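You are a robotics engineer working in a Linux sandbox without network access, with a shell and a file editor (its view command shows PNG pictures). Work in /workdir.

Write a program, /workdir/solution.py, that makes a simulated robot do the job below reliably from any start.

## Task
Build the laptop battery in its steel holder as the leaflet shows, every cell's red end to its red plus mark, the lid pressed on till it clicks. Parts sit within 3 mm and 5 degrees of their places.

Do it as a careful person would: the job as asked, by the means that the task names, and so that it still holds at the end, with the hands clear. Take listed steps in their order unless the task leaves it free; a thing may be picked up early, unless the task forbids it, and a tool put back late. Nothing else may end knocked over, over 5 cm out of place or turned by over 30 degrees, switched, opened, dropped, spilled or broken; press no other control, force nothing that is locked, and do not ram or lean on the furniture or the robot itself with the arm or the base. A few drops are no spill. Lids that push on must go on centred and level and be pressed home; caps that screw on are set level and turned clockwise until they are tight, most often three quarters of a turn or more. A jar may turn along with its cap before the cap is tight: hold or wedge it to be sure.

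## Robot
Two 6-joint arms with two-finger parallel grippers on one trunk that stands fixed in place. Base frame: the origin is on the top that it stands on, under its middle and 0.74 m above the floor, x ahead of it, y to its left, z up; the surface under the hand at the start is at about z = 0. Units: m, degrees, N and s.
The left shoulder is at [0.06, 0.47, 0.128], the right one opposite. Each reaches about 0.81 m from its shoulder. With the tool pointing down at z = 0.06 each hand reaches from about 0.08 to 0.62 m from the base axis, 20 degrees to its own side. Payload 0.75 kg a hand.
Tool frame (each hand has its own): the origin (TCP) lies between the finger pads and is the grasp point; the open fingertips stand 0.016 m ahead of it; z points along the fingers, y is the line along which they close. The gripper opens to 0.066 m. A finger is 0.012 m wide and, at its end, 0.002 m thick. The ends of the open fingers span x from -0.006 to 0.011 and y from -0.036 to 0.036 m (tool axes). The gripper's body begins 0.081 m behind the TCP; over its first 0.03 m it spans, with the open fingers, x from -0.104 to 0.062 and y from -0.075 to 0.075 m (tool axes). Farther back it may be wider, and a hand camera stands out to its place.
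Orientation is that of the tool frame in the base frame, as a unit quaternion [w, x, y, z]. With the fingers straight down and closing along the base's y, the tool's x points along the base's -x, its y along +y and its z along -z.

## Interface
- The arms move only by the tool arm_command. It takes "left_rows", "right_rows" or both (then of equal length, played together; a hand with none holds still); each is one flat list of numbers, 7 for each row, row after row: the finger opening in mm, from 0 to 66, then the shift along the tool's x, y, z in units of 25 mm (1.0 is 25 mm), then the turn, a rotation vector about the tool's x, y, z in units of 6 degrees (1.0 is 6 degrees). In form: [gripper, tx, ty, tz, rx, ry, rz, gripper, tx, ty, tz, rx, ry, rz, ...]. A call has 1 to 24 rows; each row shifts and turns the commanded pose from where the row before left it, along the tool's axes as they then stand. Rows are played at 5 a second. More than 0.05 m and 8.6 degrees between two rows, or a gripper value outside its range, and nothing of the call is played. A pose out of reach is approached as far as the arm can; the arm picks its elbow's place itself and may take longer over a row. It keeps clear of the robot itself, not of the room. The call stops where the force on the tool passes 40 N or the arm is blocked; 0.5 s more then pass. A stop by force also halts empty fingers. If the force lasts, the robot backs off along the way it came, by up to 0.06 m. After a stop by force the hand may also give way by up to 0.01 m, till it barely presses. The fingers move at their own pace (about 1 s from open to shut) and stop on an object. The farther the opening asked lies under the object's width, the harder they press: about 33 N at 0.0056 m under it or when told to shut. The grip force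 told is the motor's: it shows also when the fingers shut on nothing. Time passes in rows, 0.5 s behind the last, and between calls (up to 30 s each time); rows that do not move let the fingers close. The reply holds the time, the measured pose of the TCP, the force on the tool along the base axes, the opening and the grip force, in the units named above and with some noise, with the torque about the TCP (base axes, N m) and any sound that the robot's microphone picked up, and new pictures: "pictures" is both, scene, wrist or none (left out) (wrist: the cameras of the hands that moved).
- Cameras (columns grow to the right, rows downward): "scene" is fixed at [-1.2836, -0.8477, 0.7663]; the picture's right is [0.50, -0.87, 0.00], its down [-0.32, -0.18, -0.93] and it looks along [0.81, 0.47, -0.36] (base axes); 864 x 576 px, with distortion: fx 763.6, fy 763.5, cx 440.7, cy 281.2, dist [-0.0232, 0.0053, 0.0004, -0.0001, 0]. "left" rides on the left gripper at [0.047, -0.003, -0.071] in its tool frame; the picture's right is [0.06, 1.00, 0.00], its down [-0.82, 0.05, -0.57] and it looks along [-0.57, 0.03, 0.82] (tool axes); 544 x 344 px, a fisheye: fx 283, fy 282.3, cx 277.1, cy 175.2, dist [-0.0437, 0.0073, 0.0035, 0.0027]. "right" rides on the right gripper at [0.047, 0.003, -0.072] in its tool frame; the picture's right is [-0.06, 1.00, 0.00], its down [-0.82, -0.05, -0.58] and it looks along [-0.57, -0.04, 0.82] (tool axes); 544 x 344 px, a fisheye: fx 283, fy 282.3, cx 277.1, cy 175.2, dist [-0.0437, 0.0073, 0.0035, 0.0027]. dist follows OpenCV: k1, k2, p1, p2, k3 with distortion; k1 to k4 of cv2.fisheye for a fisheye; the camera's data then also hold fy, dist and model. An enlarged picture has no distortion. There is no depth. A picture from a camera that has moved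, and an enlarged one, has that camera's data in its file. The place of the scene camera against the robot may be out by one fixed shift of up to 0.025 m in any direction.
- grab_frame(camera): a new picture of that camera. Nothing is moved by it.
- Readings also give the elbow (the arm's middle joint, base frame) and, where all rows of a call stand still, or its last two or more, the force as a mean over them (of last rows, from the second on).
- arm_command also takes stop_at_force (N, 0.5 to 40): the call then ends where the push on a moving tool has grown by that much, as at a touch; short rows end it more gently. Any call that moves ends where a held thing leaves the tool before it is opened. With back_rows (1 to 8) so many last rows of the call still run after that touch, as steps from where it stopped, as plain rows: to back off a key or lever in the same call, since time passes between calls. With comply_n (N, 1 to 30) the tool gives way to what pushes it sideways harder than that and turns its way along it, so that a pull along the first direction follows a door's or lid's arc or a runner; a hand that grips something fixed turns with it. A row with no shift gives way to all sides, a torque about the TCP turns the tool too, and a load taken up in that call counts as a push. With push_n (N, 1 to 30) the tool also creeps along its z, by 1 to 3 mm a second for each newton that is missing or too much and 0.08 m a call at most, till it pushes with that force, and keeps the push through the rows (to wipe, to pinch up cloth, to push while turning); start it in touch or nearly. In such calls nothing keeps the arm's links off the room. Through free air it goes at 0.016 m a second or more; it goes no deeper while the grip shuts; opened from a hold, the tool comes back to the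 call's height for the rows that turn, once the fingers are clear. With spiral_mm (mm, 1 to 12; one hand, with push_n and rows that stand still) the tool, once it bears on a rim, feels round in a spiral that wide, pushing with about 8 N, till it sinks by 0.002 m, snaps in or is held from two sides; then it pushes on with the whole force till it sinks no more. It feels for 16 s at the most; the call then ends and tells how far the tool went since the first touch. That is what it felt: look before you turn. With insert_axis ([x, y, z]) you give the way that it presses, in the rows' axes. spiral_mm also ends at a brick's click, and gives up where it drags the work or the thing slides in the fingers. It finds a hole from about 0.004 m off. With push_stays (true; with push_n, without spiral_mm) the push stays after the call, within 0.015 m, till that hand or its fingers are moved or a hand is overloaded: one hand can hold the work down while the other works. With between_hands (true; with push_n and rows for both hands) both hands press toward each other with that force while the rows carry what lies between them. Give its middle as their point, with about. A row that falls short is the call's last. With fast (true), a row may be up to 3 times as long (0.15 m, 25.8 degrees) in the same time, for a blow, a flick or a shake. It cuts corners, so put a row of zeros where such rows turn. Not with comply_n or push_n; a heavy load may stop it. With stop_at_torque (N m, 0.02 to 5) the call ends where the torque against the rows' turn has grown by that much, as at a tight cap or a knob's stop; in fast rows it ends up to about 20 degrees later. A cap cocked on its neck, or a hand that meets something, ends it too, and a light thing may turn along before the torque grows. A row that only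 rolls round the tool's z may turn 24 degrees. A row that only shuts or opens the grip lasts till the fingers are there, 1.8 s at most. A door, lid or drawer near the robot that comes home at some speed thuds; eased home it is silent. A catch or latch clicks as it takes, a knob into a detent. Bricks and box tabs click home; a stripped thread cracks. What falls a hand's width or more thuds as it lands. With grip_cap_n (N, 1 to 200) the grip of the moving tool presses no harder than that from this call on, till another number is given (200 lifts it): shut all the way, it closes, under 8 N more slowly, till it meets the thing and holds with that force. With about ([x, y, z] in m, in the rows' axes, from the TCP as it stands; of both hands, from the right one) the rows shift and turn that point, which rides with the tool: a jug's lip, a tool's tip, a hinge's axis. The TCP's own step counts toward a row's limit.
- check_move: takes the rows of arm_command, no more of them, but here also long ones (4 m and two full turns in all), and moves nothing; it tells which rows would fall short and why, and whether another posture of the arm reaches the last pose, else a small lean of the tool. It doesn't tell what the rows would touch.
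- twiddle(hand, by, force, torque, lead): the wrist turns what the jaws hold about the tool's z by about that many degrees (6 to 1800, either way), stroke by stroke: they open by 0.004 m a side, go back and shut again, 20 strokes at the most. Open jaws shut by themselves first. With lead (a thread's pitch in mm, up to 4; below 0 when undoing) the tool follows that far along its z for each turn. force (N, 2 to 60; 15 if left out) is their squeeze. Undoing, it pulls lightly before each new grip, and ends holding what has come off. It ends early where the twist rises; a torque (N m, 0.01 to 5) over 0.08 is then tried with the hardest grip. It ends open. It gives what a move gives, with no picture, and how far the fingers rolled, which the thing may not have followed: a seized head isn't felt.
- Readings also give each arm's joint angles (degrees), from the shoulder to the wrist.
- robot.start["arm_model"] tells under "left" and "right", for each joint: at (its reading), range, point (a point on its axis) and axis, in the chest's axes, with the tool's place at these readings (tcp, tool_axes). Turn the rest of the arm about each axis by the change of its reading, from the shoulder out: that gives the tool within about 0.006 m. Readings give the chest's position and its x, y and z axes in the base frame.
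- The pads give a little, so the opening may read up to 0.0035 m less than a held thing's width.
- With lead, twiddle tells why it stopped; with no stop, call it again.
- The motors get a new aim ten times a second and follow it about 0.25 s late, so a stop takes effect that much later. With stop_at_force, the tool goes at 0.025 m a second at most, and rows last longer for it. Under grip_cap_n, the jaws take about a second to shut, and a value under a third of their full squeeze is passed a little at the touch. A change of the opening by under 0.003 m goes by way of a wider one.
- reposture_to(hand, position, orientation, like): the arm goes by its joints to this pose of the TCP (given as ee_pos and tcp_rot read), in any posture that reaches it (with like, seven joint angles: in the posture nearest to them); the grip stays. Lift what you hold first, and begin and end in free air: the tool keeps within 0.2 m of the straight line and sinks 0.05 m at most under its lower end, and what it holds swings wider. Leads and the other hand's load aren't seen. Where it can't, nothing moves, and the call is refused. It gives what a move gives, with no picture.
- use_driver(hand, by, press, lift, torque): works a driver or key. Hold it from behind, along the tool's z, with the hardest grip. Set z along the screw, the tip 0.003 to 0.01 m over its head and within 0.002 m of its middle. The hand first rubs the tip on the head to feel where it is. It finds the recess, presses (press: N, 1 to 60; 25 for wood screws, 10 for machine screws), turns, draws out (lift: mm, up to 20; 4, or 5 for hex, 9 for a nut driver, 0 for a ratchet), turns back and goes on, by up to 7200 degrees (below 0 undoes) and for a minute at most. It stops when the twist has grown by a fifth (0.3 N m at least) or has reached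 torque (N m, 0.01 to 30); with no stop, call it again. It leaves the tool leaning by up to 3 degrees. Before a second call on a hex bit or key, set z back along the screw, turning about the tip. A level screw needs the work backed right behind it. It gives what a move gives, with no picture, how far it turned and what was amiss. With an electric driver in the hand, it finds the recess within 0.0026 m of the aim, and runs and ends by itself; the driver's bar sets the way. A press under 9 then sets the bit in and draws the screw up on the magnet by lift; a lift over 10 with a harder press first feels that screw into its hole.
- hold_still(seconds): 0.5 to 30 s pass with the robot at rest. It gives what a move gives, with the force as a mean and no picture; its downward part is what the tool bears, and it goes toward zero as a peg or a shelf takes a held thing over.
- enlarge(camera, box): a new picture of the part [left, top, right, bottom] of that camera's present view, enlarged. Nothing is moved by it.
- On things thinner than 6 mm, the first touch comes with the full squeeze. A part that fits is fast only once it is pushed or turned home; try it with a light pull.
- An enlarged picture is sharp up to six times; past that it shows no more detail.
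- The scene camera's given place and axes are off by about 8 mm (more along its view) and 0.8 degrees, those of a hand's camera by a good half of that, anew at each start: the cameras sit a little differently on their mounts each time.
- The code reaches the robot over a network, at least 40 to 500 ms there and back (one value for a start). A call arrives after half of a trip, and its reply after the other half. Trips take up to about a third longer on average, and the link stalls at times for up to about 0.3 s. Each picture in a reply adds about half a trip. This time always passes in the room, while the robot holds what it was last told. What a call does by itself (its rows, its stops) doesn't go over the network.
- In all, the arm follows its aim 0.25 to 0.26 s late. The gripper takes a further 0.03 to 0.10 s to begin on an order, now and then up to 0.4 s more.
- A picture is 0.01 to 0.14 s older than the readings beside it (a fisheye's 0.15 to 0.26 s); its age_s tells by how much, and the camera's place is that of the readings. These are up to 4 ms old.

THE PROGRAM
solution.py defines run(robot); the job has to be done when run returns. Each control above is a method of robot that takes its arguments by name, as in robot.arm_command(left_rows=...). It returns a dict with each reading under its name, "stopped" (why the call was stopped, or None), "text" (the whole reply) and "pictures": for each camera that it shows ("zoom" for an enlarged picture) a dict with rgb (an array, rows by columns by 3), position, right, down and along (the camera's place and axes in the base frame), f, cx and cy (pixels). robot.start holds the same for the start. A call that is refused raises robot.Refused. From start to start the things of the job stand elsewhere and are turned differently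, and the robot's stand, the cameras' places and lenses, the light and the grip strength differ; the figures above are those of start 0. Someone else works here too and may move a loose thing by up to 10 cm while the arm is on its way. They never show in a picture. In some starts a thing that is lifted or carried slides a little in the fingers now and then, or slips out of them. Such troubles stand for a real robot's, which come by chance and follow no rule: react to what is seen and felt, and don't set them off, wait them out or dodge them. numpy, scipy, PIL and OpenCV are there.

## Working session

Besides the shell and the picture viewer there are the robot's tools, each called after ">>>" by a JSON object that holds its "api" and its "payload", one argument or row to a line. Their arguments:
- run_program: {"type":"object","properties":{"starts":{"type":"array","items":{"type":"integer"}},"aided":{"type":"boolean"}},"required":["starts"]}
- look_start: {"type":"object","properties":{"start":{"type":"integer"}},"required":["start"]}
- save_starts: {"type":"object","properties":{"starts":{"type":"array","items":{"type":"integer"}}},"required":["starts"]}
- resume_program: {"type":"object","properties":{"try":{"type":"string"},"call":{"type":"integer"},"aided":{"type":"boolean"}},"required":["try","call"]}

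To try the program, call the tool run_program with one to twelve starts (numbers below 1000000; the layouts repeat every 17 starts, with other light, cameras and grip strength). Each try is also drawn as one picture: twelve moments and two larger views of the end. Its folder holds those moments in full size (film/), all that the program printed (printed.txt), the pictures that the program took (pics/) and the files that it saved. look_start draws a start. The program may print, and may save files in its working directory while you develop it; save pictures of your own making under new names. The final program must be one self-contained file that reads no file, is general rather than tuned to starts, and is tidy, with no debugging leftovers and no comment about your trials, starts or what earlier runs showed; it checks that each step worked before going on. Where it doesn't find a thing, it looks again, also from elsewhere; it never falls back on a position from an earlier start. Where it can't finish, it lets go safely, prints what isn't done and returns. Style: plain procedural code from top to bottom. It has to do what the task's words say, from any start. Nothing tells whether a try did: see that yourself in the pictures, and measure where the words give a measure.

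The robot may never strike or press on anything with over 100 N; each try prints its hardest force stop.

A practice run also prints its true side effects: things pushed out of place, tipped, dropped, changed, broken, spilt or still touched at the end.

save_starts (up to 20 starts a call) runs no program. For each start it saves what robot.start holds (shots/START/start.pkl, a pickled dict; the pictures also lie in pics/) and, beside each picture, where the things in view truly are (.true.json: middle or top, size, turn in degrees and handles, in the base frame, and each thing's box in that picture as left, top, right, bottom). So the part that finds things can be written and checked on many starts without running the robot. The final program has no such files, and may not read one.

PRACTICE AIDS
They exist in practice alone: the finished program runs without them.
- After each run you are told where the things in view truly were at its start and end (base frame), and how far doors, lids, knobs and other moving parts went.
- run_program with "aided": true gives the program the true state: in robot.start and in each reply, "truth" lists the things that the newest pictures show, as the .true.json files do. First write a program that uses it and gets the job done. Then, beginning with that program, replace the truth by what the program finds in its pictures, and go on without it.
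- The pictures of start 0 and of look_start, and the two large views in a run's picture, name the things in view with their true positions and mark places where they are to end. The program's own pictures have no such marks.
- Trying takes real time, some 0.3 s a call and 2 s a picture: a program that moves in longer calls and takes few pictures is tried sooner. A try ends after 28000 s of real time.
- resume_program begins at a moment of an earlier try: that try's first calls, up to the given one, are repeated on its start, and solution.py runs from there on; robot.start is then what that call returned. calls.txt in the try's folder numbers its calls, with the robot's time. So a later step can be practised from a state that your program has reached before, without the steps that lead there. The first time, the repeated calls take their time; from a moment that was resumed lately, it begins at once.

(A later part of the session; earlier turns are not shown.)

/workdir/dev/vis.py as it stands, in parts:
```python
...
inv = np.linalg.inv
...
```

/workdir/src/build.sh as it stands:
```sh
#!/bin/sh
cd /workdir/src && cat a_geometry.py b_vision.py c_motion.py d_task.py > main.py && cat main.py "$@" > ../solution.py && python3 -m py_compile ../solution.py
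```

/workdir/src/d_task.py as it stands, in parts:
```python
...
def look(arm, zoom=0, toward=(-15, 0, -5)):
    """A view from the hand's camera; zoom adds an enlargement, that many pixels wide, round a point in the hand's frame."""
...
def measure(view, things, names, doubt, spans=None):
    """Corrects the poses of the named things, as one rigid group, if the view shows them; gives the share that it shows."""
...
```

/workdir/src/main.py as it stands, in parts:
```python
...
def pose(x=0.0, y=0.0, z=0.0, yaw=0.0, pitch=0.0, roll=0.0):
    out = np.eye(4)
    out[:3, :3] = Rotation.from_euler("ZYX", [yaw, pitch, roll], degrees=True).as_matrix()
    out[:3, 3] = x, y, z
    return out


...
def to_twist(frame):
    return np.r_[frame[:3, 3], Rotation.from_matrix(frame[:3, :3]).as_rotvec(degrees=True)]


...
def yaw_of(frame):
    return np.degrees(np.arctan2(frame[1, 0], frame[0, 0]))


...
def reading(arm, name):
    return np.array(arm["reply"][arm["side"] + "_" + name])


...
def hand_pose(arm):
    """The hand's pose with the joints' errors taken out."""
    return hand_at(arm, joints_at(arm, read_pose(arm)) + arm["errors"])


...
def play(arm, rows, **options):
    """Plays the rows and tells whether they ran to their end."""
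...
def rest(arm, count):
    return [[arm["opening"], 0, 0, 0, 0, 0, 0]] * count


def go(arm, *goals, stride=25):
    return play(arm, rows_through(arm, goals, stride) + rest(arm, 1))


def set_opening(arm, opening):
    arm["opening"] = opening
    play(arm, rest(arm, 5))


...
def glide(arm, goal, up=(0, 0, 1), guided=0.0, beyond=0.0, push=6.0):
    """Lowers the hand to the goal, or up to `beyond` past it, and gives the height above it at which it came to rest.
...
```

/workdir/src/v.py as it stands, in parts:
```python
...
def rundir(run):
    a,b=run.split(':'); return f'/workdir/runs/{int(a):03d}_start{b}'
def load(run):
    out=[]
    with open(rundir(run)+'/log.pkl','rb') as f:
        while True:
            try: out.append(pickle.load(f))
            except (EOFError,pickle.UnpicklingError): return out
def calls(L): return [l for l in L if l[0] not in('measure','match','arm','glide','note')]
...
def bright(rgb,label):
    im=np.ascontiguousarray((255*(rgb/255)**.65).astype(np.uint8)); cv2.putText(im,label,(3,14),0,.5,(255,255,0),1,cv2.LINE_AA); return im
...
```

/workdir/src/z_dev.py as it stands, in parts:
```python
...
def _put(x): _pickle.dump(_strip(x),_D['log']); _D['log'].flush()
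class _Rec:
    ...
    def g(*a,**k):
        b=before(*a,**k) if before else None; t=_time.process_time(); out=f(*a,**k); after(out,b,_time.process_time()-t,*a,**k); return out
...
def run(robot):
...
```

```bash
cd /workdir/src && cat z_dev.py v.py tr.py; ls ../runs/014_start0 ../runs/014_start0/pics | head -60; head -80 ../runs/014_start0/calls.txt | cut -c1-200
```

```text
# ---- development only ----
import pickle as _pickle, re as _re, time as _time, traceback as _tb
np.set_printoptions(precision=2,suppress=True,linewidth=200)
_D={'n':0}
def _say(*a):
    if 'txt' in _D: print(_D['n'],*a,file=_D['txt'],flush=True)
def _strip(x):
    if isinstance(x,dict): return {k:_strip(v) for k,v in x.items() if k not in('rgb','robot')}
    if isinstance(x,(list,tuple)): return type(x)(_strip(v) for v in x)
    return x
def _put(x): _pickle.dump(_strip(x),_D['log']); _D['log'].flush()
class _Rec:
    def __init__(s,robot):
        s._r=robot; s.start=robot.start; s.Refused=robot.Refused; _put(('start',{},robot.start))
    def __getattr__(s,n):
        f=getattr(s._r,n)
        def call(**k):
            _D['n']+=1
            try: r=f(**k)
            except s.Refused as e:
                _say('REFUSED',n,e); raise
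            for c,p in r.get('pictures',{}).items(): p['file']='%03d_%s.png'%(_D['n'],c)
            x=[l for l in r['text'].split('\n') if not _re.match('left_|right_|chest|time_s|right joints allow|left joints allow',l)]
            if x and n not in('enlarge','grab_frame','check_move'): _say('TEXT',r['stopped'],' | '.join(x)[:400])
            _put((n,k,r)); return r
        return call
def _wrap(name,after,before=None):
    f=globals()[name]
    def g(*a,**k):
        b=before(*a,**k) if before else None; t=_time.process_time(); out=f(*a,**k); after(out,b,_time.process_time()-t,*a,**k); return out
    globals()[name]=g
def _m(out,b,t,view,things,names,doubt,spans=None):
    _put(('measure',dict(n=_D['n'],view=view,things=b,names=list(names),doubt=doubt,spans=spans,after=dict(things)),out))
    _say('measure',names[0],len(names),'%.2f'%out,to_twist(inv(b[names[0]])@things[names[0]]).round(1),'%.1fs'%t)
_run=run
def run(robot):
    _D['log']=open('log.pkl','wb'); _D['txt']=open('dev.txt','w')
    _wrap('measure',_m,lambda view,things,*a,**k:dict(things))
    _wrap('match',lambda out,b,t,views,shape,h,tints,*a:(_put(('match',dict(views=views,args=(h,tints)+a),out)),_say('match',tints,[(round(float(s),2),int(p[0,3]),int(p[1,3]),int(yaw_of(p))) for s,p in out],'%.1fs'%t)))
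    _wrap('calibrate',lambda out,b,t,arm,things:(_say('calibrate',arm['errors'],to_twist(arm['eye']@inv(b)),to_twist(things['holder']),'%.1fs'%t),_put(('arm',arm,None))),lambda arm,things:arm['eye'])
    _wrap('glide',lambda out,b,t,arm,goal,*a,**k:(_put(('glide',dict(arm=arm,goal=goal,n0=b,n=_D['n']),out)),_say('glide',_D['n']-b,'steps h=%.1f'%out,to_twist(inv(goal)@hand_pose(arm)).round(1),reading(arm,'contact_force'))),lambda *a,**k:_D['n'])
    _wrap('set_opening',lambda out,b,t,arm,*a,**k:_say('opening',a,1000*reading(arm,'opening'),reading(arm,'grip_force')))
    for _n in ('pick','place'): _wrap(_n,lambda *a,**k:None,lambda arm,things,name,*a,_n=_n,**k:_say('==',_n,name,'t=',arm['reply']['time_s']))
    try: _run(_Rec(robot))
    except Exception: _say(_tb.format_exc()); print('CRASH')
import os; os.environ['OMP_NUM_THREADS']=os.environ['OPENBLAS_NUM_THREADS']='1'
from main import *
import main, pickle, sys, glob
np.set_printoptions(precision=2,suppress=True,linewidth=200)
def rundir(run):
    a,b=run.split(':'); return f'/workdir/runs/{int(a):03d}_start{b}'
def load(run):
    out=[]
    with open(rundir(run)+'/log.pkl','rb') as f:
        while True:
            try: out.append(pickle.load(f))
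            except (EOFError,pickle.UnpicklingError): return out
def calls(L): return [l for l in L if l[0] not in('measure','match','arm','glide','note')]
def fill(run,view):
    for p in view['pictures']: p['rgb']=cv2.imread(rundir(run)+'/pics/'+p['file'])[...,::-1].copy()
    return view
def sheet(ims,cols,out='m1.png',scale=1):
    w=max(i.shape[1] for i in ims); rows=[]
    for k in range(0,len(ims),cols):
        g=ims[k:k+cols]; W=np.zeros((max(i.shape[0] for i in g),w*cols,3),np.uint8)
        for j,i in enumerate(g): W[:i.shape[0],j*w:j*w+i.shape[1]]=i
        rows.append(W)
    W=np.vstack(rows)
    if scale!=1: W=cv2.resize(W,None,fx=scale,fy=scale,interpolation=cv2.INTER_AREA if scale<1 else cv2.INTER_CUBIC)
    cv2.imwrite('/workdir/pics/'+out,W[...,::-1])
def bright(rgb,label):
    im=np.ascontiguousarray((255*(rgb/255)**.65).astype(np.uint8)); cv2.putText(im,label,(3,14),0,.5,(255,255,0),1,cv2.LINE_AA); return im
def overlay(im,p,view,things,names):
    lens=inv(view['camera']); others=view['others']+[(lens@things[n],SHAPES[kind(n)]) for n in things if n not in names]
    b=outline(p,lens,[(things[n],SHAPES[kind(n)]) for n in names],others)
    if len(b['points'])<2: return
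    find_edges(b,4); ok=(b['clear']>.2)&(norm(b['edges']-b['pixels'],axis=1)<1.6)
    for q,o in zip(b['pixels'],ok): cv2.circle(im,tuple(np.round(q*16).astype(int)),12,(0,255,0) if o else (255,0,255),-1,cv2.LINE_AA,4)
def images(run,ns,L=None):
    L=L or load(run); ims=[]
    for n in ns:
        for f in sorted(glob.glob(rundir(run)+f'/pics/{n:03d}_*.png')):
            im=bright(cv2.imread(f)[...,::-1],f'{run} {n}'); done=set()
            for t,k,r in L[::-1]:
                if t=='measure':
                    for p in k['view']['pictures']:
                        if p['file']==os.path.basename(f) and not set(k['names'])<=done:
                            if not done: things=k['after']
                            fill(run,k['view']); overlay(im,p,k['view'],things,[m for m in k['names'] if m not in done and m in things]); done|=set(k['names'])
            ims.append(im)
    return ims
if __name__=='__main__':
    ims=[]
    for a in sys.argv[1:]:
        if ':' in a: run=a; L=load(run)
        elif '-' in a: ims+=images(run,range(int(a.split('-')[0]),int(a.split('-')[1])+1),L)
        else: ims+=images(run,[int(a)],L)
    ims.sort(key=lambda i:i.shape[0]); sheet(ims,min(3,len(ims)))
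from v import *
L=load(sys.argv[1]); C=calls(L); arms={k['side']:k for t,k,r in L if t=='arm'}
for n in range(int(sys.argv[2]),int(sys.argv[3])+1):
    t,k,r=C[n]
    if t=='arm_command':
        s='left' if 'left_rows' in k else 'right'; a=arms[s]; a['reply']=r; H=hand_pose(a); rows=np.reshape(k[s+'_rows'],(-1,7))
        print(n,s[0],r['time_s'],len(rows),(rows[:,1:4].sum(0)*25).round(1),'->',H[:3,3].round(1),Rotation.from_matrix(H[:3,:3]).as_euler('ZYX',degrees=True).round(1),'F',reading(a,'contact_force'),'g',round(1000*r[s+'_opening'],1))
    if len(sys.argv)>4 and r.get('pictures'): print('    ',[((1000*np.array(x['centre'])).round().tolist(),x['yaw'],x['tilt']) for x in r.get('truth',[]) if sys.argv[4] in x['name']])
../runs/014_start0:
calls.txt
dev.txt
film
film.png
log.pkl
pics
printed.txt
solution.py

../runs/014_start0/pics:
000_left.json
000_left.png
000_right.json
000_right.png
000_scene.json
000_scene.png
005_left.json
005_left.png
008_left.json
008_left.png
009_zoom.json
009_zoom.png
010_left.json
010_left.png
012_left.json
012_left.png
015_left.json
015_left.png
018_left.json
018_left.png
022_left.json
022_left.png
024_left.json
024_left.png
027_left.json
027_left.png
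029_left.json
029_left.png
032_right.json
032_right.png
034_right.json
034_right.png
035_zoom.json
035_zoom.png
036_right.json
036_right.png
039_right.json
039_right.png
041_right.json
041_right.png
044_right.json
044_right.png
048_right.json
048_right.png
051_right.json
051_right.png
053_right.json
053_right.png
056_right.json
1 5.0 s arm_command
2 10.0 s arm_command
3 13.4 s arm_command
4 14.3 s arm_command
5 16.9 s arm_command
6 17.8 s arm_command
7 18.0 s enlarge
8 19.7 s arm_command
9 21.5 s arm_command
10 22.5 s arm_command
11 24.5 s arm_command
12 25.5 s arm_command
13 28.3 s arm_command
14 29.3 s arm_command
15 31.9 s arm_command
16 34.7 s arm_command
17 35.7 s arm_command
18 37.7 s arm_command
19 38.7 s arm_command
20 41.0 s arm_command
21 41.9 s arm_command
22 43.8 s arm_command
23 44.8 s arm_command
24 48.3 s arm_command
25 49.3 s arm_command
26 51.6 s arm_command
27 52.6 s arm_command
28 52.7 s enlarge
29 54.4 s arm_command
30 56.1 s arm_command
31 57.1 s arm_command
32 59.1 s arm_command
33 60.1 s arm_command
34 63.2 s arm_command
35 64.2 s arm_command
36 66.8 s arm_command
37 68.8 s arm_command
38 69.8 s arm_command
39 71.8 s arm_command
40 72.8 s arm_command
41 75.1 s arm_command
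42 76.0 s arm_command
43 77.9 s arm_command
44 78.9 s arm_command
45 87.3 s arm_command
46 88.3 s arm_command
47 89.9 s arm_command
48 90.9 s arm_command
49 92.7 s arm_command
50 93.7 s arm_command
51 94.7 s arm_command
52 95.7 s arm_command
53 96.7 s arm_command
54 97.7 s arm_command
55 98.7 s arm_command
56 99.7 s arm_command
57 100.7 s arm_command
58 101.7 s arm_command
59 102.7 s arm_command
60 104.5 s arm_command
61 106.2 s arm_command
62 111.6 s arm_command
63 112.4 s arm_command
64 113.4 s arm_command
65 114.6 s arm_command
66 115.6 s arm_command
67 116.9 s arm_command
68 117.9 s arm_command
69 118.9 s arm_command
70 119.9 s arm_command
71 121.0 s arm_command
72 121.9 s arm_command
73 122.9 s arm_command
74 123.9 s arm_command
75 124.9 s arm_command
76 125.9 s arm_command
77 126.9 s arm_command
78 127.9 s arm_command
79 128.8 s arm_command
80 129.8 s arm_command
```

```bash
cd /workdir/src && python3 - <<'E'
import re
s=open('v.py').read()
s=s.replace('''            except (EOFError,pickle.UnpicklingError): return out
''','''            except (EOFError,pickle.UnpicklingError): break
    files=sorted((os.path.basename(f) for f in glob.glob(rundir(run)+'/pics/*.png')),key=lambda f:int(f.split('_')[0]))
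    mine=[p['file'] for t,k,r in calls(out)[1:] for p in r.get('pictures',{}).values()]
    FILES[run]={}
    for cam in ('left','right','zoom','scene'):
        m=[f for f in mine if cam in f]; g=[f for f in files if cam in f]
        FILES[run].update(zip(m,g[len(g)-len(m):]))
    return out
FILES={}
''')
s=s.replace("'/pics/'+p['file'])","'/pics/'+FILES[run][p['file']])")
s=s.replace('''        for f in sorted(glob.glob(rundir(run)+f'/pics/{n:03d}_*.png')):
            im=bright(cv2.imread(f)[...,::-1],f'{run} {n}'); done=set()''','''        for f in sorted(f for f in FILES[run] if f.startswith(f'{n:03d}_')):
            im=bright(cv2.imread(rundir(run)+'/pics/'+FILES[run][f])[...,::-1],f'{run} {n}'); done=set()''')
open('v.py','w').write(s)
s=open('z_dev.py').read()
s=s.replace("left joints allow'","left joints allow|stops so far'")
open('z_dev.py','w').write(s)
E
grep -v "stops so far" ../runs/014_start0/dev.txt | cut -c1-220 | head -70; python3 v.py 14:0 46-90
```

```text
3 TEXT None left hand out of reach, approached as far as the arm can: row 14 (row 14: joint 5 at its end (1 is at the shoulder); short by 0.008 m and 1.0 degrees)
4 match ('blue', 'yellow') [(0.78, 160, 22, -75)] 0.8s
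14 calibrate [ 0.04 -0.24  0.27 -1.57 -1.73 -2.77] [ 2.94 -4.24 -7.08 -0.4   0.55  0.09] [150.26  14.18   0.     0.     0.   -74.08] 3.8s
24 TEXT None right hand out of reach, approached as far as the arm can: row 14 (row 14: joint 5 at its end (1 is at the shoulder); short by 0.007 m and 1.0 degrees)
25 match ('blue', 'yellow') [(0.89, 140, 27, -72)] 0.6s
35 calibrate [ 0.1   0.64 -0.29 -2.14  0.16 -0.11] [ 0.4  -1.83  1.8  -0.2   0.71 -0.13] [154.15  20.26   0.     0.     0.   -73.95] 4.0s
44 match ('green', 'red') [(1.01, 40, 225, -9), (1.01, 137, 210, 171), (1.0, 52, 322, -5), (0.99, 147, 260, -9), (0.97, 155, 307, -5), (0.97, 45, 275, 174), (0.46, 65, 250, -90), (0.44, 165, 227, 72)] 0.4s
44 match ('green', 'red') [(0.03, 5, -362, 180), (0.03, -20, -345, -41), (0.03, 2, -292, 180), (0.03, 20, -380, 141), (0.03, -47, -362, 0), (0.03, -2, -380, 138), (0.03, -50, -292, 0), (0.03, -2, -337, -90)] 0.4s
44 match ('red', 'black') [(0.99, -10, -270, -90), (0.42, -10, -412, -90), (0.41, -50, -382, 72)] 0.8s
44 match ('tan',) [(0.84, 182, -245, -96), (0.29, 157, -170, 108), (0.29, 172, -375, -93)] 0.5s
44 match ('black',) [(0.84, 75, -240, -87), (0.75, -75, -445, -168), (0.63, 57, -425, -174)] 0.5s
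44 match ('red', 'black') [(0.99, -10, -270, -90), (0.42, -10, -412, -90), (0.41, -50, -382, 72)] 0.8s
44 == pick shell t= 78.9
46 measure shell 1 0.97 [ 0.2  0.3 -0.3 -0.  -0.2 -0.9] 0.3s
48 measure shell 1 0.98 [-0.   0.   0.2  0.  -0.1 -0. ] 0.1s
48 measure shell 1 0.98 [ 0. -0.  0.  0. -0. -0.] 0.1s
49 opening (66,) 66.0 0.0
59 glide 10 steps h=0.1 [-0.  -1.1 -0.  -0.7 -0.2  0.2] [0.1 0.1 1. ]
60 opening (0,) 53.900000000000006 33.2
61 == place shell t= 106.2
64 measure shell 1 0.29 [ 0.  0.  0. -0.  0.  0.] 0.2s
64 measure holder 1 0.00 [0. 0. 0. 0. 0. 0.] 0.0s
66 measure shell 1 0.67 [ 1.2  0.1 -1.2  0.7 10.2 -0.2] 0.2s
66 measure holder 1 1.00 [ 0.1 -0.2 -0.   0.  -0.  -0.1] 0.0s
86 glide 20 steps h=-0.1 [  4.1   0.7   1.   -4.1 -12.4  -0.2] [-1.  14.2 -1.7]
89 opening (66,) 66.0 0.0
93 measure holder 1 0.99 [ 0.2  0.2 -0.3  0.  -0.  -0. ] 0.1s
93 measure shell 1 0.87 [-0.5 -0.2 -1.3  0.1 -0.  -0. ] 0.2s
93 == pick plate 1 t= 142.4
96 measure rack 4 0.31 [ 0.  0.  0.  0.  0. -0.] 0.2s
99 measure rack 4 0.29 [ 0.  0.  0.  0.  0. -0.] 0.1s
99 measure plate 1 1 0.14 [ 0.  0.  0.  0.  0. -0.] 0.0s
100 opening (16,) 16.1 0.0
111 glide 11 steps h=-0.3 [-0.2 -0.4 -0.5  0.9  0.3 -0.1] [-0.5  0.2  1.2]
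112 opening (0,) 2.6 33.2
113 == place plate 1 t= 170.7
116 measure plate 1 1 0.48 [-0.   4.9  0.4 -1.9 -0.2  0.3] 0.1s
116 measure holder 2 0.80 [ 1.6  0.5  0.1 -0.   0.5  0.1] 0.4s
119 measure plate 1 1 0.55 [ 0.1  0.   0.1  0.2  0.4 -0.8] 0.1s
119 measure holder 2 0.81 [ 0.1  0.1  0.   0.   0.1 -0. ] 0.3s
136 glide 17 steps h=2.1 [-0.8 -0.8  2.7 -0.1 -0.1  0. ] [ 0.5  0.2 -0.4]
139 opening (10,) 9.2 0.0
143 measure holder 2 0.79 [-0.  -0.2 -0.3  0.   0.1  0.1] 0.3s
143 measure plate 1 1 0.51 [ 0.5 -0.6 -0.4  0.1  0.1  0.4] 0.0s
143 == pick plate 2 t= 203.0
145 measure rack 3 0.81 [ 5.1  5.4 -1.6 -0.1  0.2  1. ] 0.2s
148 measure rack 3 0.80 [ 0.8  0.1 -1.1 -0.   0.1 -0.1] 0.1s
148 measure plate 2 1 0.86 [ 0. -0. -0.  0.  0.  0.] 0.0s
149 opening (16,) 16.1 0.1
160 glide 11 steps h=-0.2 [ 0.2 -0.6 -0.4  0.6 -0.3  0.1] [0.5 0.6 0.8]
161 opening (0,) 2.6 32.9
162 == place plate 2 t= 228.1
165 measure plate 2 1 0.60 [-0.  -0.5  0.3 -2.   1.7 -0. ] 0.1s
165 measure holder 3 0.84 [-0.9 -0.3  0.9 -0.  -0.1 -0.2] 0.5s
168 measure plate 2 1 0.50 [-0.3 -0.1  0.1 -0.8  1.3 -0.3] 0.1s
168 measure holder 3 0.86 [ 0.2  0.2  0.3 -0.  -0.1  0.1] 0.3s
188 glide 20 steps h=-1.1 [ 0.5  0.5 -0.8  2.4  0.1 -0.1] [ 0.4 -0.3  4.5]
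191 opening (10,) 9.0 0.0
195 measure holder 3 0.79 [ 0.1  0.3 -0.4  0.   0.1 -0.1] 0.3s
195 measure plate 2 1 0.32 [0. 0. 0. 0. 0. 0.] 0.0s
195 == pick board t= 262.8
197 measure rack 2 0.88 [ 4.3 -2.9  0.6  0.1 -0.2  0. ] 0.2s
200 measure rack 2 0.81 [-0.4 -0.2  0.3  1.5 -0.2  0. ] 0.1s
200 measure board 1 0.61 [-0. -0.  0.  0.  0.  0.] 0.0s
201 opening (18,) 17.6 0.1
212 glide 11 steps h=-0.9 [ 0.1 -0.  -1.   1.8 -0.9  0.2] [-0.1 -0.4 -0.2]
213 opening (0,) 5.3 32.9
214 == place board t= 288.8
217 measure board 1 0.69 [ 3.9  0.7  0.3  2.7  0.9 -0.3] 0.1s
217 measure holder 4 0.71 [-1.1 -0.8 -0.5 -0.  -0.1  0. ] 0.3s
```

View /workdir/pics/m1.png

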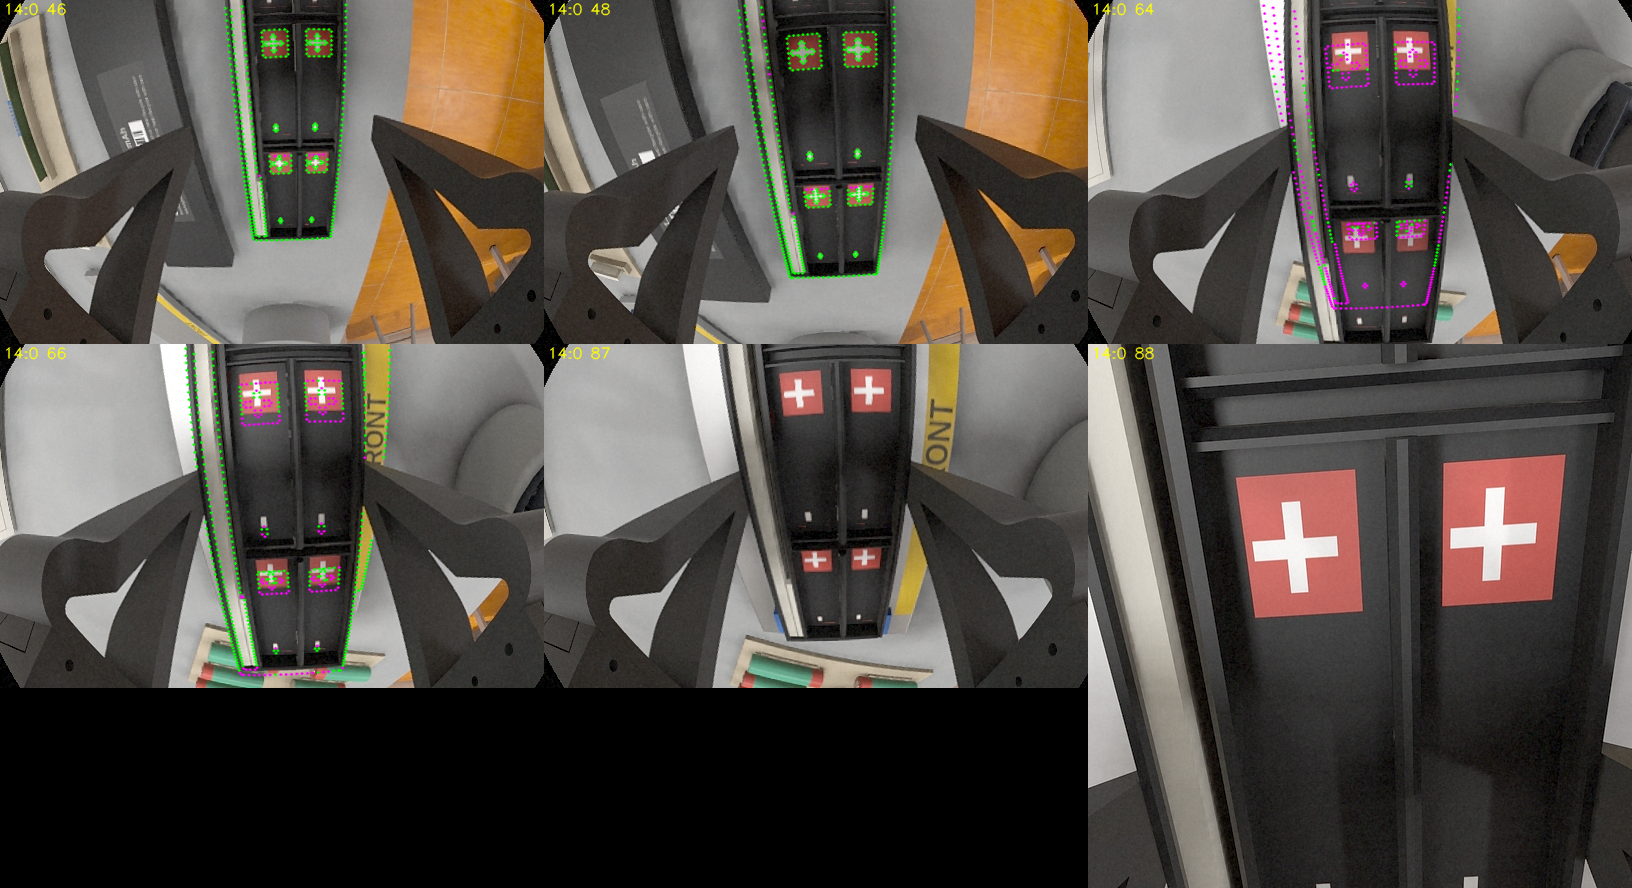

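View /workdir/runs/014_start0/film.png

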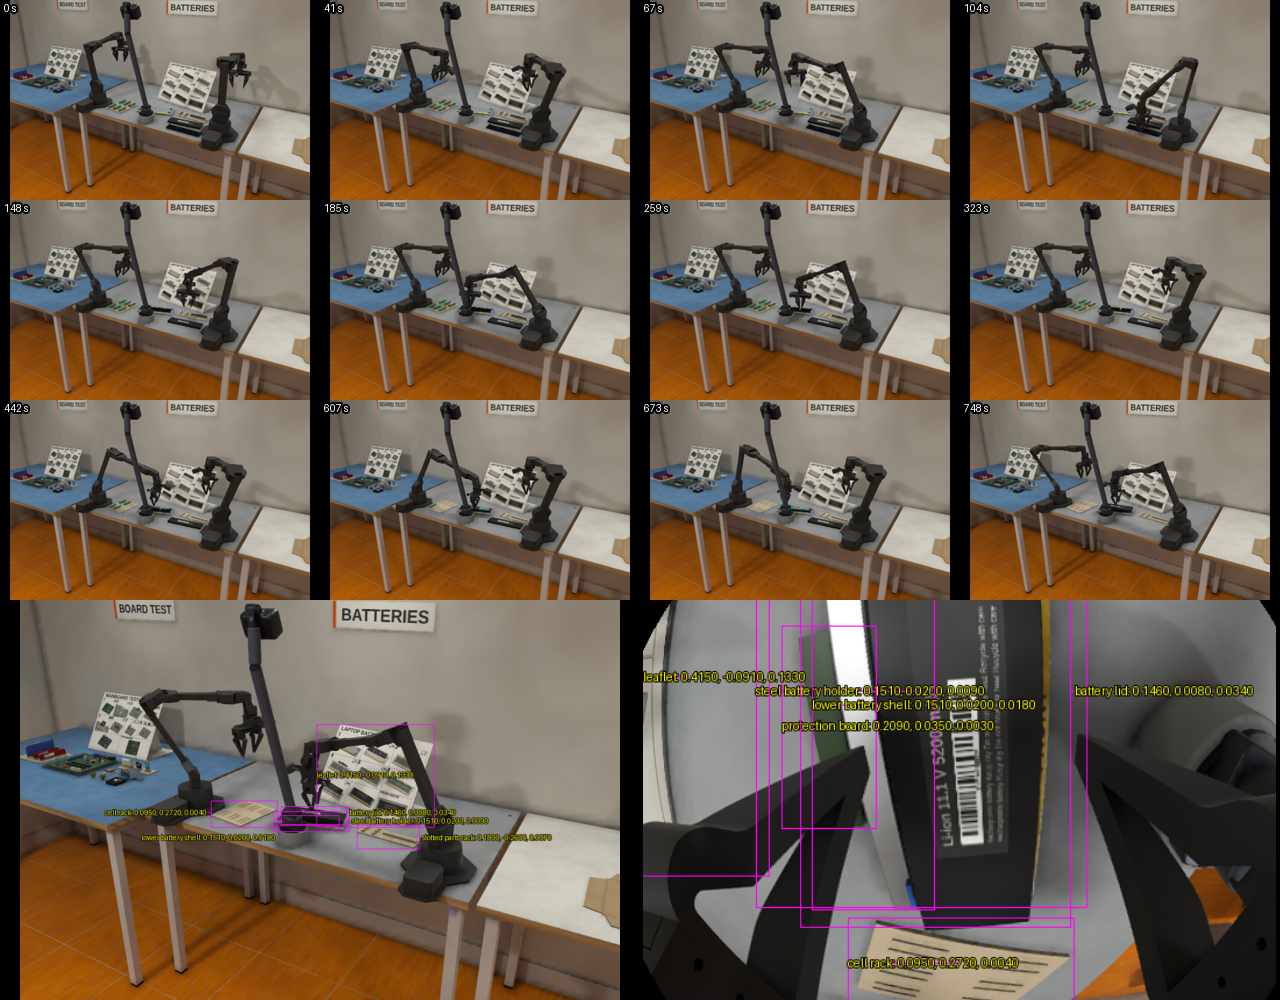

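```bash
cd /workdir/src && grep -v "stops so far" ../runs/014_start2/dev.txt | grep -v "match\|opening" | cut -c1-200 | sed -n 4,62p; python3 tr.py 14:0 514 520;  python3 tr.py 14:2 483 488
```

```text
36 calibrate [-0.16 -0.2  -0.37  3.62 -2.31 -2.23] [ 8.03 -0.3   0.43  0.36  0.31 -0.29] [138.44  14.32   0.    -0.    -0.   -98.27] 4.3s
45 == pick shell t= 87.9
47 measure shell 1 0.97 [ 0.1 -0.7 -0.8 -0.  -0.2 -2.2] 0.3s
49 measure shell 1 0.97 [ 0.2  0.3  0.4  0.1 -0.2  0. ] 0.2s
49 measure shell 1 0.97 [ 0. -0.  0.  0. -0. -0.] 0.1s
60 glide 10 steps h=-0.5 [ 0.8  1.  -0.6 -0.3 -0.3 -0.1] [-0.7  0.4  0.5]
62 == place shell t= 117.9
64 measure shell 1 0.22 [ 0.  0.  0.  0. -0. -0.] 0.2s
64 measure holder 1 0.00 [-0.  0.  0.  0.  0. -0.] 0.0s
66 measure shell 1 0.54 [ 4.  -0.2 -2.1  0.4  4.8 -0.5] 0.2s
66 measure holder 1 1.00 [ 0.1  0.  -0.1  0.  -0.  -0.2] 0.0s
81 glide 15 steps h=1.9 [ 2.8  0.6  2.3 -0.9 -8.9  0.2] [ 1.5 15.2 -0.4]
88 measure holder 1 0.99 [ 0.3 -0.8 -0.5  0.1 -0.   0. ] 0.1s
88 measure shell 1 0.94 [-0.2 -0.8 -1.2  0.6 -0.1  0. ] 0.2s
88 == pick plate 1 t= 151.5
91 measure rack 4 0.05 [0. 0. 0. 0. 0. 0.] 0.2s
94 measure rack 4 0.04 [0. 0. 0. 0. 0. 0.] 0.1s
94 measure plate 1 1 0.05 [0. 0. 0. 0. 0. 0.] 0.0s
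105 glide 10 steps h=-0.1 [-0.5  0.3 -0.2  0.4  0.2  0. ] [-0.8 -0.7  1. ]
107 == place plate 1 t= 180.3
110 measure plate 1 1 0.24 [ 0. -0.  0. -0.  0.  0.] 0.1s
110 measure holder 2 0.74 [ 0.6  0.9 -0.3 -0.1  0.2  0.2] 0.5s
113 measure plate 1 1 0.28 [ 0.  0.  0. -0. -0.  0.] 0.1s
113 measure holder 2 0.81 [ 0.   0.2  0.4 -0.   0.1  0. ] 0.3s
118 glide 5 steps h=20.0 [-1.4 -0.  20.   1.7 -0.9  0.1] [-0.9  3.2  6.3]
125 measure holder 2 0.76 [ 0.1 -0.4 -0.5 -0.1 -0.  -0.2] 0.2s
125 measure plate 1 1 0.49 [ 0.2 -1.  -0.4  0.1 -0.3 -0.1] 0.0s
125 == pick plate 2 t= 203.7
127 measure rack 3 0.00 [0. 0. 0. 0. 0. 0.] 0.2s
130 measure rack 3 0.00 [0. 0. 0. 0. 0. 0.] 0.1s
130 measure plate 2 1 0.00 [0. 0. 0. 0. 0. 0.] 0.0s
142 glide 11 steps h=-0.4 [-0.8 -0.5 -0.5  0.8  0.2 -0.1] [ 0.9 -0.1  1.2]
144 == place plate 2 t= 231.7
147 measure plate 2 1 0.43 [-0.5 -0.3  0.3 -1.4 -3.2 -0.3] 0.1s
147 measure holder 3 0.82 [-0.7  0.3  1.2 -0.1 -0.2 -0. ] 0.3s
150 measure plate 2 1 0.19 [-0.  0.  0. -0.  0.  0.] 0.1s
150 measure holder 3 0.83 [-0.1  0.2  0.5 -0.  -0.  -0. ] 0.3s
164 glide 14 steps h=-2.7 [-0.6 -2.6 -2.8  0.1  0.2  0.1] [ 0.1 -0.3  0.6]
171 measure holder 3 0.79 [ 1.1 -0.4 -1.3 -0.1  0.2  0.2] 0.2s
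171 measure plate 2 1 0.24 [-0.  0.  0.  0. -0.  0.] 0.0s
171 == pick board t= 264.7
174 measure rack 2 0.00 [0. 0. 0. 0. 0. 0.] 0.2s
177 measure rack 2 0.00 [0. 0. 0. 0. 0. 0.] 0.1s
177 measure board 1 0.00 [ 0. -0.  0.  0.  0.  0.] 0.1s
189 glide 11 steps h=-0.9 [-0.4  0.7 -1.2  0.1 -0.7 -0. ] [0.5 0.3 0.5]
191 == place board t= 295.0
194 measure board 1 0.50 [-0.4 -0.3  0.2 -0.5  0.3  0.1] 0.1s
194 measure holder 4 0.70 [-0.8 -0.9 -0.   0.  -0.  -0.1] 0.5s
197 measure board 1 0.38 [ 0.  -0.2 -0.3  0.4  0.6 -0.1] 0.1s
197 measure holder 4 0.63 [-0.1 -0.1  0.1  0.  -0.   0. ] 0.3s
209 glide 12 steps h=-1.6 [ 0.9  0.4 -2.1 -0.5 -1.3  0.3] [-0.4  1.4  0.4]
216 measure holder 4 0.61 [ 0.1  0.9  0.  -0.1 -0.1  0. ] 0.3s
216 measure board 1 0.66 [-0.   0.7  0.  -0.2 -0.   0.1] 0.1s
217 == pick cell 1 t= 49.4
220 measure cell 1 1 1.00 [ 0.  -0.1 -3.3  0.   0.  -1.2] 0.1s
223 measure cell 1 1 0.89 [ 0.7 -0.1  0.2 -0.   0.   0. ] 0.1s
223 measure cell 1 1 0.89 [-0. -0.  0. -0.  0. -0.] 0.1s
234 glide 10 steps h=0.3 [ 0.1 -0.2  0.1  0.1 -0.3  0.1] [ 0.2  0.  -0.6]
236 == place cell 1 t= 361.2
514 l 649.2 2 [ 0.3 -0.   1.5] -> [ 55.7 324.    9.7] [-8.6 -1.  23.1] F [-0.2 -0.8 12.1] g 27.5
515 l 650.2 2 [0.3 0.2 1.5] -> [ 55.7 323.9   9.5] [-8.6 -1.1 23.1] F [ 0.3 -1.5 17.3] g 27.1
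516 l 651.2 2 [0.3 0.2 1.5] -> [ 55.6 323.8   9.5] [-8.6 -1.1 23. ] F [ 0.5 -2.  23. ] g 26.6
517 l 652.2 2 [0.3 0.3 1.5] -> [ 55.7 323.7   9.3] [-8.6 -0.8 22.7] F [ 1.  -1.3 27.5] g 26.4
518 l 653.2 2 [0.3 0.4 1.5] -> [ 55.7 323.4   9.1] [-8.6 -0.8 22.5] F [ 0.4 -1.  37.4] g 26.0
519 l 654.2 2 [0.4 0.6 1.5] -> [ 55.9 324.9   9.8] [-8.6 -0.8 22.6] F [ 0.5  0.7 11. ] g 28.6
520 l 655.7 2 [ 0.3 -0.3  1.5] -> [ 55.8 324.6   9.4] [-8.6 -0.8 22.6] F [ 0.5  3.7 13.4] g 27.1
483 l 692.4 2 [0.2 0.4 1.5] -> [ 91.4 335.2   9.9] [-8.3 -1.  22.9] F [-3.7 -1.9 22.7] g 26.4
484 l 693.6 2 [0.2 0.5 1.5] -> [ 91.4 335.    9.7] [-8.3 -1.  22.7] F [-2.2 -1.6 27.6] g 26.4
485 l 694.7 2 [0.3 0.6 1.5] -> [ 91.5 335.1   9.7] [-8.4 -1.  22.6] F [-2.5 -4.  28.8] g 26.4
486 l 695.8 2 [0.3 0.6 1.5] -> [ 91.5 335.1   9.6] [-8.3 -1.2 22.2] F [-0.8 -3.5 32.4] g 26.4
487 l 697.0 2 [0.3 0.6 1.5] -> [ 91.5 336.1  10.1] [-8.3 -1.1 22.4] F [-0.1  1.7 10.6] g 28.4
488 l 698.1 2 [0.2 0.  1.5] -> [ 91.8 337.2  10.5] [-8.4 -1.1 22.7] F [ 0.2  4.6 18.6] g 31.2
```

```bash
cd /workdir/src && python3 tr.py 14:0 58 66 shell; python3 tr.py 14:2 56 66 shell;  python3 tr.py 14:9 56 66 shell; grep -v "stops so far" ../runs/014_start9/dev.txt | grep -v "match\|opening" | cut -c1-300 | sed -n 4,14p
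```

```text
58 r 101.7 2 [-0.1  0.6  1.5] -> [  -8.6 -270.1    3. ] [89.3  0.2 -0.7] F [-1.  -0.1  0.3] g 66.0
59 r 102.7 2 [ 0. -0.  0.] -> [  -8.6 -270.2    2.9] [89.3  0.2 -0.7] F [0.1 0.1 1. ] g 66.0
60 r 104.5 5 [0. 0. 0.] -> [  -8.7 -270.1    2.5] [89.3  0.  -0.5] F [-0.1 -0.6  2.1] g 53.9
61 r 106.2 6 [  0.2   1.  -24.9] -> [  -6.2 -276.6   21.5] [89.3  1.4 -1.1] F [ 0.3 -0.3 -2.3] g 53.9
62 r 111.6 24 [-296.7 -218.9  -32.8] -> [151.   23.3  58.8] [106.2  -0.5   1. ] F [ 0.2 -1.7  1.7] g 54.1
63 r 112.4 1 [0. 0. 0.] -> [151.   23.6  58.6] [106.3  -0.6   0.9] F [-0.5 -1.   1.4] g 54.1
64 r 113.4 2 [0. 0. 0.] -> [151.   23.7  58.5] [106.3  -0.6   0.9] F [-0.3 -0.9  0.9] g 54.1
     [([149.0, 17.0, 59.0], -75.0, 20)]
65 r 114.6 2 [ 4.8 -3.1 23.8] -> [152.7  23.8  37.3] [106.   -0.9  -0.3] F [-0.5  0.9  3.8] g 53.9
66 r 115.6 2 [0. 0. 0.] -> [152.6  23.8  37.1] [106.   -0.9  -0.3] F [-1.   1.1  2.6] g 53.9
     [([152.0, 17.0, 39.0], -74.0, 11)]
56 r 109.6 2 [-0.1  0.1  1.5] -> [   0.7 -272.9    6.1] [88.2  0.1 -0.8] F [-0.4  0.1  0.1] g 66.0
57 r 110.7 2 [-0.1  0.7  1.5] -> [  -0.2 -272.4    5.4] [88.3  0.  -0.6] F [0.7 0.4 1.1] g 66.0
58 r 111.8 2 [0.2 0.2 1.5] -> [  -0.1 -273.1    3.7] [88.   0.3 -0.6] F [ 0.3 -0.8  1.1] g 66.0
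59 r 113.0 2 [-0.2  0.3  1.5] -> [  -1.2 -271.9    2. ] [87.6  0.1 -0.5] F [-0.6 -0.2  1.6] g 66.0
60 r 114.1 2 [ 0.  0. -0.] -> [  -1.3 -271.9    2. ] [87.6  0.1 -0.3] F [-0.7  0.4  0.5] g 66.0
61 r 116.0 5 [0. 0. 0.] -> [  -0.9 -272.4    1.4] [87.6  0.3 -0.4] F [0.8 0.4 5.8] g 54.0
62 r 117.9 6 [  0.2  -2.5 -24.8] -> [   1.4 -278.8   21.4] [87.6  1.3 -0.9] F [ 0.4  0.  -2. ] g 54.0
63 r 123.0 22 [-288.3  -97.7  -37.2] -> [138.   16.   60.3] [81.8 -0.2  0.5] F [ 0.7 -1.8  2.5] g 53.6
64 r 124.1 2 [0. 0. 0.] -> [138.   16.1  60.2] [81.8 -0.3  0.5] F [ 0.3 -2.1  2.3] g 53.6
     [([137.0, 1.0, 57.0], -100.0, 22)]
65 r 125.8 3 [ 0.5  1.  26.2] -> [138.5  20.7  37.1] [81.7 -1.2  0.2] F [1.  3.1 3.7] g 53.6
66 r 126.9 2 [0. 0. 0.] -> [138.5  20.7  36.9] [81.7 -1.2  0.2] F [1.1 3.4 2.9] g 53.6
     [([137.0, 5.0, 36.0], -99.0, 10)]
56 l 113.5 2 [ 0.1 -0.2  1.5] -> [249.6 246.9   6. ] [-90.6  -0.    0.1] F [-0.8  0.2  1. ] g 65.9
57 l 114.7 2 [-0.1 -0.3  1.5] -> [249.4 247.1   4.8] [-90.6  -0.    0.1] F [0.4 0.7 0.9] g 65.9
58 l 115.9 2 [-0.1 -0.2  1.5] -> [249.8 247.3   3.4] [-90.6  -0.1   0.2] F [ 0.1 -0.3  1.5] g 65.9
59 l 117.2 2 [-0.3 -0.3  1.5] -> [249.9 247.3   1.4] [-90.6  -0.1   0.2] F [0.3 0.3 0.9] g 65.9
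60 l 118.4 2 [-0. -0. -0.] -> [249.8 247.4   1.2] [-90.6  -0.1   0.2] F [ 0.  -0.9  0.8] g 65.9
61 l 120.4 5 [0. 0. 0.] -> [248.8 248.2  -0.2] [-90.6   0.2  -0. ] F [-1.4  0.4  1.6] g 54.2
62 l 122.7 7 [  0.8   0.6 -25.1] -> [245.6 252.7  18.3] [-90.8   1.2  -0.9] F [-0.2  0.  -1.1] g 54.2
63 l 125.8 24 [-292.  -178.9  -38.1] -> [164.8 214.3  72.4] [-69.2  -0.6   0.2] F [ 0.2 -2.1 -0.7] g 0.0
64 l 127.0 2 [0. 0. 0.] -> [164.8 214.6  72.3] [-69.2  -0.5   0.2] F [ 0.5 -1.4  0.2] g 0.0
     [([169.0, 223.0, 14.0], 93.0, 4)]
65 l 130.7 12 [-253.9  -95.8   36.9] -> [171.4 -50.9  31.6] [-67.8   0.6   0.3] F [-0.4  4.   0.1] g 0.0
66 l 131.9 2 [0. 0. 0.] -> [171.3 -51.1  31.8] [-67.8   0.6   0.3] F [-0.2  4.6 -0.6] g 0.0
     [([169.0, 223.0, 14.0], 93.0, 4)]
35 calibrate [ 0.11  0.25  0.1  -3.08  0.91 -0.68] [  5.01  -0.18 -10.24  -0.06   1.11  -0.15] [166.28 -55.85   0.     0.     0.   112.09] 4.2s
44 == pick shell t= 51.3
46 measure shell 1 0.96 [ 1.6  0.6 -1.4 -0.  -0.2 -0.9] 0.3s
48 measure shell 1 0.97 [ 0.3  0.2  0.7  0.  -0.1  0.1] 0.2s
48 measure shell 1 0.97 [ 0. -0.  0.  0. -0.  0.] 0.1s
60 glide 11 steps h=-0.9 [-0.5  0.6 -1.1  0.2 -0.4  0.2] [ 0.  -0.9  0.8]
62 == place shell t= 122.7
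63 TEXT stopped in row 12 (left hand): the held thing left the tool; the commanded pose is now the measured one stopped in row 12 (left hand): the held thing left the tool; the commanded pose is now the measured one
64 measure shell 1 0.07 [-0. -0.  0.  0.  0. -0.] 0.2s
64 measure holder 1 0.02 [0. 0. 0. 0. 0. 0.] 0.1s
66 measure shell 1 0.05 [ 0. -0. -0.  0. -0. -0.] 0.2s
```

```bash
cd /workdir/src && grep -c . ../runs/014_start0/calls.txt; grep -c check_move ../runs/014_start0/calls.txt; tail -1 ../runs/014_start0/dev.txt | cut -c1-100
cat > mk.py <<'E'
# usage: mk.py RUN CALL exp.py  -> dev solution with the state at that call embedded as ARMS, THINGS
from v import *
import base64, subprocess
L=load(sys.argv[1]); n=int(sys.argv[2]); arms={}; things={}; c=-1; job=None
for t,k,r in L:
    if t=='arm': arms[k['side']]=k
    elif t=='glide': arms[k['arm']['side']]=k['arm']
    elif t=='measure': things=k['after']
    elif t=='note': job=k
    elif t!='match':
        c+=1
        if c>n: break
def plain(x):
    if isinstance(x,np.ndarray): return 'np.array(%r)'%x.tolist()
    if isinstance(x,dict): return '{'+','.join('%r:%s'%(k,plain(v)) for k,v in x.items() if k!='reply')+'}'
    if isinstance(x,list): return '['+','.join(map(plain,x))+']'
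    if isinstance(x,np.generic): return repr(x.item())
    return repr(x)
open('_state.py','w').write('\nARMS=%s\nTHINGS=%s\nJOB=%s\n'%(plain(arms),plain(things),plain(job))+'''
def _arms(robot):
    for a in ARMS.values(): a.update(robot=robot,reply=robot.start); _put(('arm',a,None))
    return ARMS
def _truth(arm,name):
    return [((1000*np.array(x['centre'])).round().tolist(),x['yaw'],x['tilt']) for x in arm['reply'].get('truth',[]) if name in x['name']]
''')
subprocess.run(['./build.sh','z_dev.py','_state.py']+sys.argv[3:])
E
cat > e1.py <<'E'
def _run(robot):
    arm=_arms(robot)['right']; things=THINGS; arm['opening']=0; arm['held']='shell'
    H0=hand_pose(arm); arm['grasp']=inv(H0)@things['shell']
    def show(tag):
        view=look(arm); things['shell']=view['hand']@arm['grasp']
        s=measure(view,things,['shell'],(4,.5,2,1,15,2),(5,0,0,0,14,0)); arm['grasp']=inv(view['hand'])@things['shell']
        print(tag,arm['reply']['time_s'],view['hand'][:3,3].round(1),'%.2f'%s,to_twist(arm['grasp']@pose(yaw=180)).round(1),_truth(arm,'shell'),reading(arm,'opening'))
    for dx,z in ((None,0),(-4,3),(4,3),(0,7),(-4,7)):
        if dx is not None:
            arm['held']=None; set_opening(arm,66); go(arm,pose(z=25)@hand_pose(arm),stride=5)
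            things['shell']=pose(*things['shell'][:2,3],0,yaw_of(things['shell']))
            measure(look(arm),things,['shell'],(8,8,2,.4,.4,4),(12,8,0,0,0,4))
            H0=things['shell']@pose(z=z,yaw=180)@pose(dx); glide(arm,H0); set_opening(arm,0); arm['held']='shell'; arm['grasp']=inv(hand_pose(arm))@things['shell']
        print('==',dx,z); show('grip')
        go(arm,pose(z=30)@hand_pose(arm),stride=5); show('up')
        play(arm,rest(arm,10)); show('wait')
        go(arm,pose(z=3)@H0,stride=5)
E
python3 mk.py 14:0 60 e1.py
```

```text
593
12
593 measure lid 1 0.37 [ 0.4  1.  -0.6 -0.5  0.  -0.1] 0.1s
```

>>> {"api": "resume_program", "payload": {
  "try": "014_start0",
  "call": 60,
  "aided": true
}}

```text
start 0: the program ran to its end; ended at 231 s after 96 calls; force stops 0; side effects: bp shell is still touched; picture: runs/015_start0/film.png
truly, at the start (base frame, m): steel battery holder middle [0.151, 0.02, 0.009], turned -74.0 degrees; lower battery shell middle [-0.009, -0.273, 0.006], turned -90.0 degrees; contact plate middle [0.189, -0.157, 0.014], turned -95.0 degrees; contact plate middle [0.186, -0.197, 0.014], turned -95.0 degrees; protection board middle [0.181, -0.285, 0.013], turned -95.0 degrees; lithium cell middle [0.052, 0.328, 0.014], turned -8.0 degrees; lithium cell middle [0.045, 0.279, 0.014], turned 172.0 degrees; lithium cell middle [0.039, 0.229, 0.014], turned -8.0 degrees; lithium cell middle [0.151, 0.315, 0.014], turned -8.0 degrees; lithium cell middle [0.144, 0.265, 0.014], turned -8.0 degrees; lithium cell middle [0.138, 0.216, 0.014], turned 172.0 degrees; battery lid middle [0.076, -0.241, 0.007], turned -86.0 degrees; slotted parts rack middle [0.182, -0.245, 0.007], turned -95.0 degrees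; leaflet middle [0.415, -0.091, 0.133], turned -102.0 degrees; cell rack middle [0.095, 0.272, 0.004], turned -98.0 degrees
truly, at the end (base frame, m): steel battery holder middle [0.151, 0.02, 0.009], turned -74.0 degrees; lower battery shell middle [-0.022, -0.232, 0.012], turned -91.0 degrees; contact plate middle [0.186, -0.197, 0.014], turned -95.0 degrees; protection board middle [0.181, -0.285, 0.013], turned -95.0 degrees; lithium cell middle [0.052, 0.328, 0.014], turned -8.0 degrees; lithium cell middle [0.045, 0.279, 0.014], turned 172.0 degrees; lithium cell middle [0.039, 0.229, 0.014], turned -8.0 degrees; lithium cell middle [0.151, 0.315, 0.014], turned -8.0 degrees; lithium cell middle [0.144, 0.265, 0.014], turned -8.0 degrees; lithium cell middle [0.138, 0.216, 0.014], turned 172.0 degrees; battery lid middle [0.076, -0.241, 0.007], turned -86.0 degrees; slotted parts rack middle [0.182, -0.245, 0.007], turned -95.0 degrees; cell rack middle [0.095, 0.272, 0.004], turned -98.0 degrees
== None 0
grip 105.5 [  -9.1 -270.1    2.6] 0.88 [-0.1  0.1 -2.6  0.7  0.2 -0.1] [([-8.0, -273.0, 6.0], -90.0, 0)] 0.0539
up 108.7 [  -7.  -276.    26.2] 0.88 [ 0.1  0.  -2.7  0.6 -1.2 -0. ] [([-6.0, -279.0, 29.0], -90.0, 1)] 0.0539
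wait 112.5 [  -7.  -276.1   26.6] 0.88 [ 0.1  0.  -2.7  0.6 -1.6  0. ] [([-6.0, -279.0, 30.0], -90.0, 1)] 0.0539
== -4 3
grip 134.9 [ -12.5 -270.4    3.7] 0.88 [ 7.4 -0.  -3.8 -0.3  0.4 -0. ] [([-12.0, -266.0, 6.0], -91.0, 0)] 0.0539
up 138.0 [ -10.9 -273.6   30.6] 0.88 [ 7.8 -0.  -3.6 -0.2 -2.6 -0. ] [([-10.0, -269.0, 33.0], -91.0, 2)] 0.0539
wait 142.1 [ -10.8 -273.6   31.2] 0.88 [ 7.8 -0.  -3.5 -0.1 -3.  -0. ] [([-10.0, -269.0, 34.0], -91.0, 3)] 0.0539
== 4 3
grip 164.7 [ -14.8 -250.3    4.4] 0.88 [-2.   0.1 -4.2  0.8  1.2  0.1] [([-14.0, -255.0, 6.0], -91.0, 0)] 0.0539
up 167.8 [ -12.7 -254.6   31.4] 0.88 [-1.9  0.1 -4.2  0.9  1.2  0.1] [([-12.0, -259.0, 33.0], -91.0, 1)] 0.0539
wait 171.5 [ -13.  -253.8   31.9] 0.88 [-2.   0.1 -4.2  0.9  1.2  0.1] [([-13.0, -258.0, 34.0], -91.0, 1)] 0.0539
== 0 7
grip 193.2 [ -17.7 -251.3    7.1] 0.90 [ 4.  -0.1 -7.  -0.7 -0.1 -0.1] [([-17.0, -250.0, 6.0], -91.0, 0)] 0.0539
up 196.4 [ -16.  -253.2   35. ] 0.92 [ 4.  -0.1 -7.  -0.7 -0.1 -0.1] [([-15.0, -252.0, 34.0], -91.0, 1)] 0.0539
wait 200.1 [ -16.3 -252.4   35.8] 0.91 [ 4.  -0.1 -7.  -0.7 -0.1 -0.1] [([-16.0, -251.0, 35.0], -91.0, 0)] 0.0539
== -4 7
grip 221.6 [ -19.5 -243.3    8.6] 0.89 [ 5.9 -0.  -8.7 -0.1  0.6 -0.1] [([-19.0, -240.0, 6.0], -91.0, 0)] 0.0539
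up 224.7 [ -17.5 -247.3   36. ] 0.90 [ 5.9 -0.  -8.7 -0.1  0.6 -0.1] [([-17.0, -244.0, 33.0], -91.0, 1)] 0.0539
wait 228.4 [ -18.1 -246.5   36.8] 0.89 [ 5.9 -0.  -8.7 -0.1  0.6 -0.1] [([-18.0, -243.0, 34.0], -91.0, 1)] 0.0539
```

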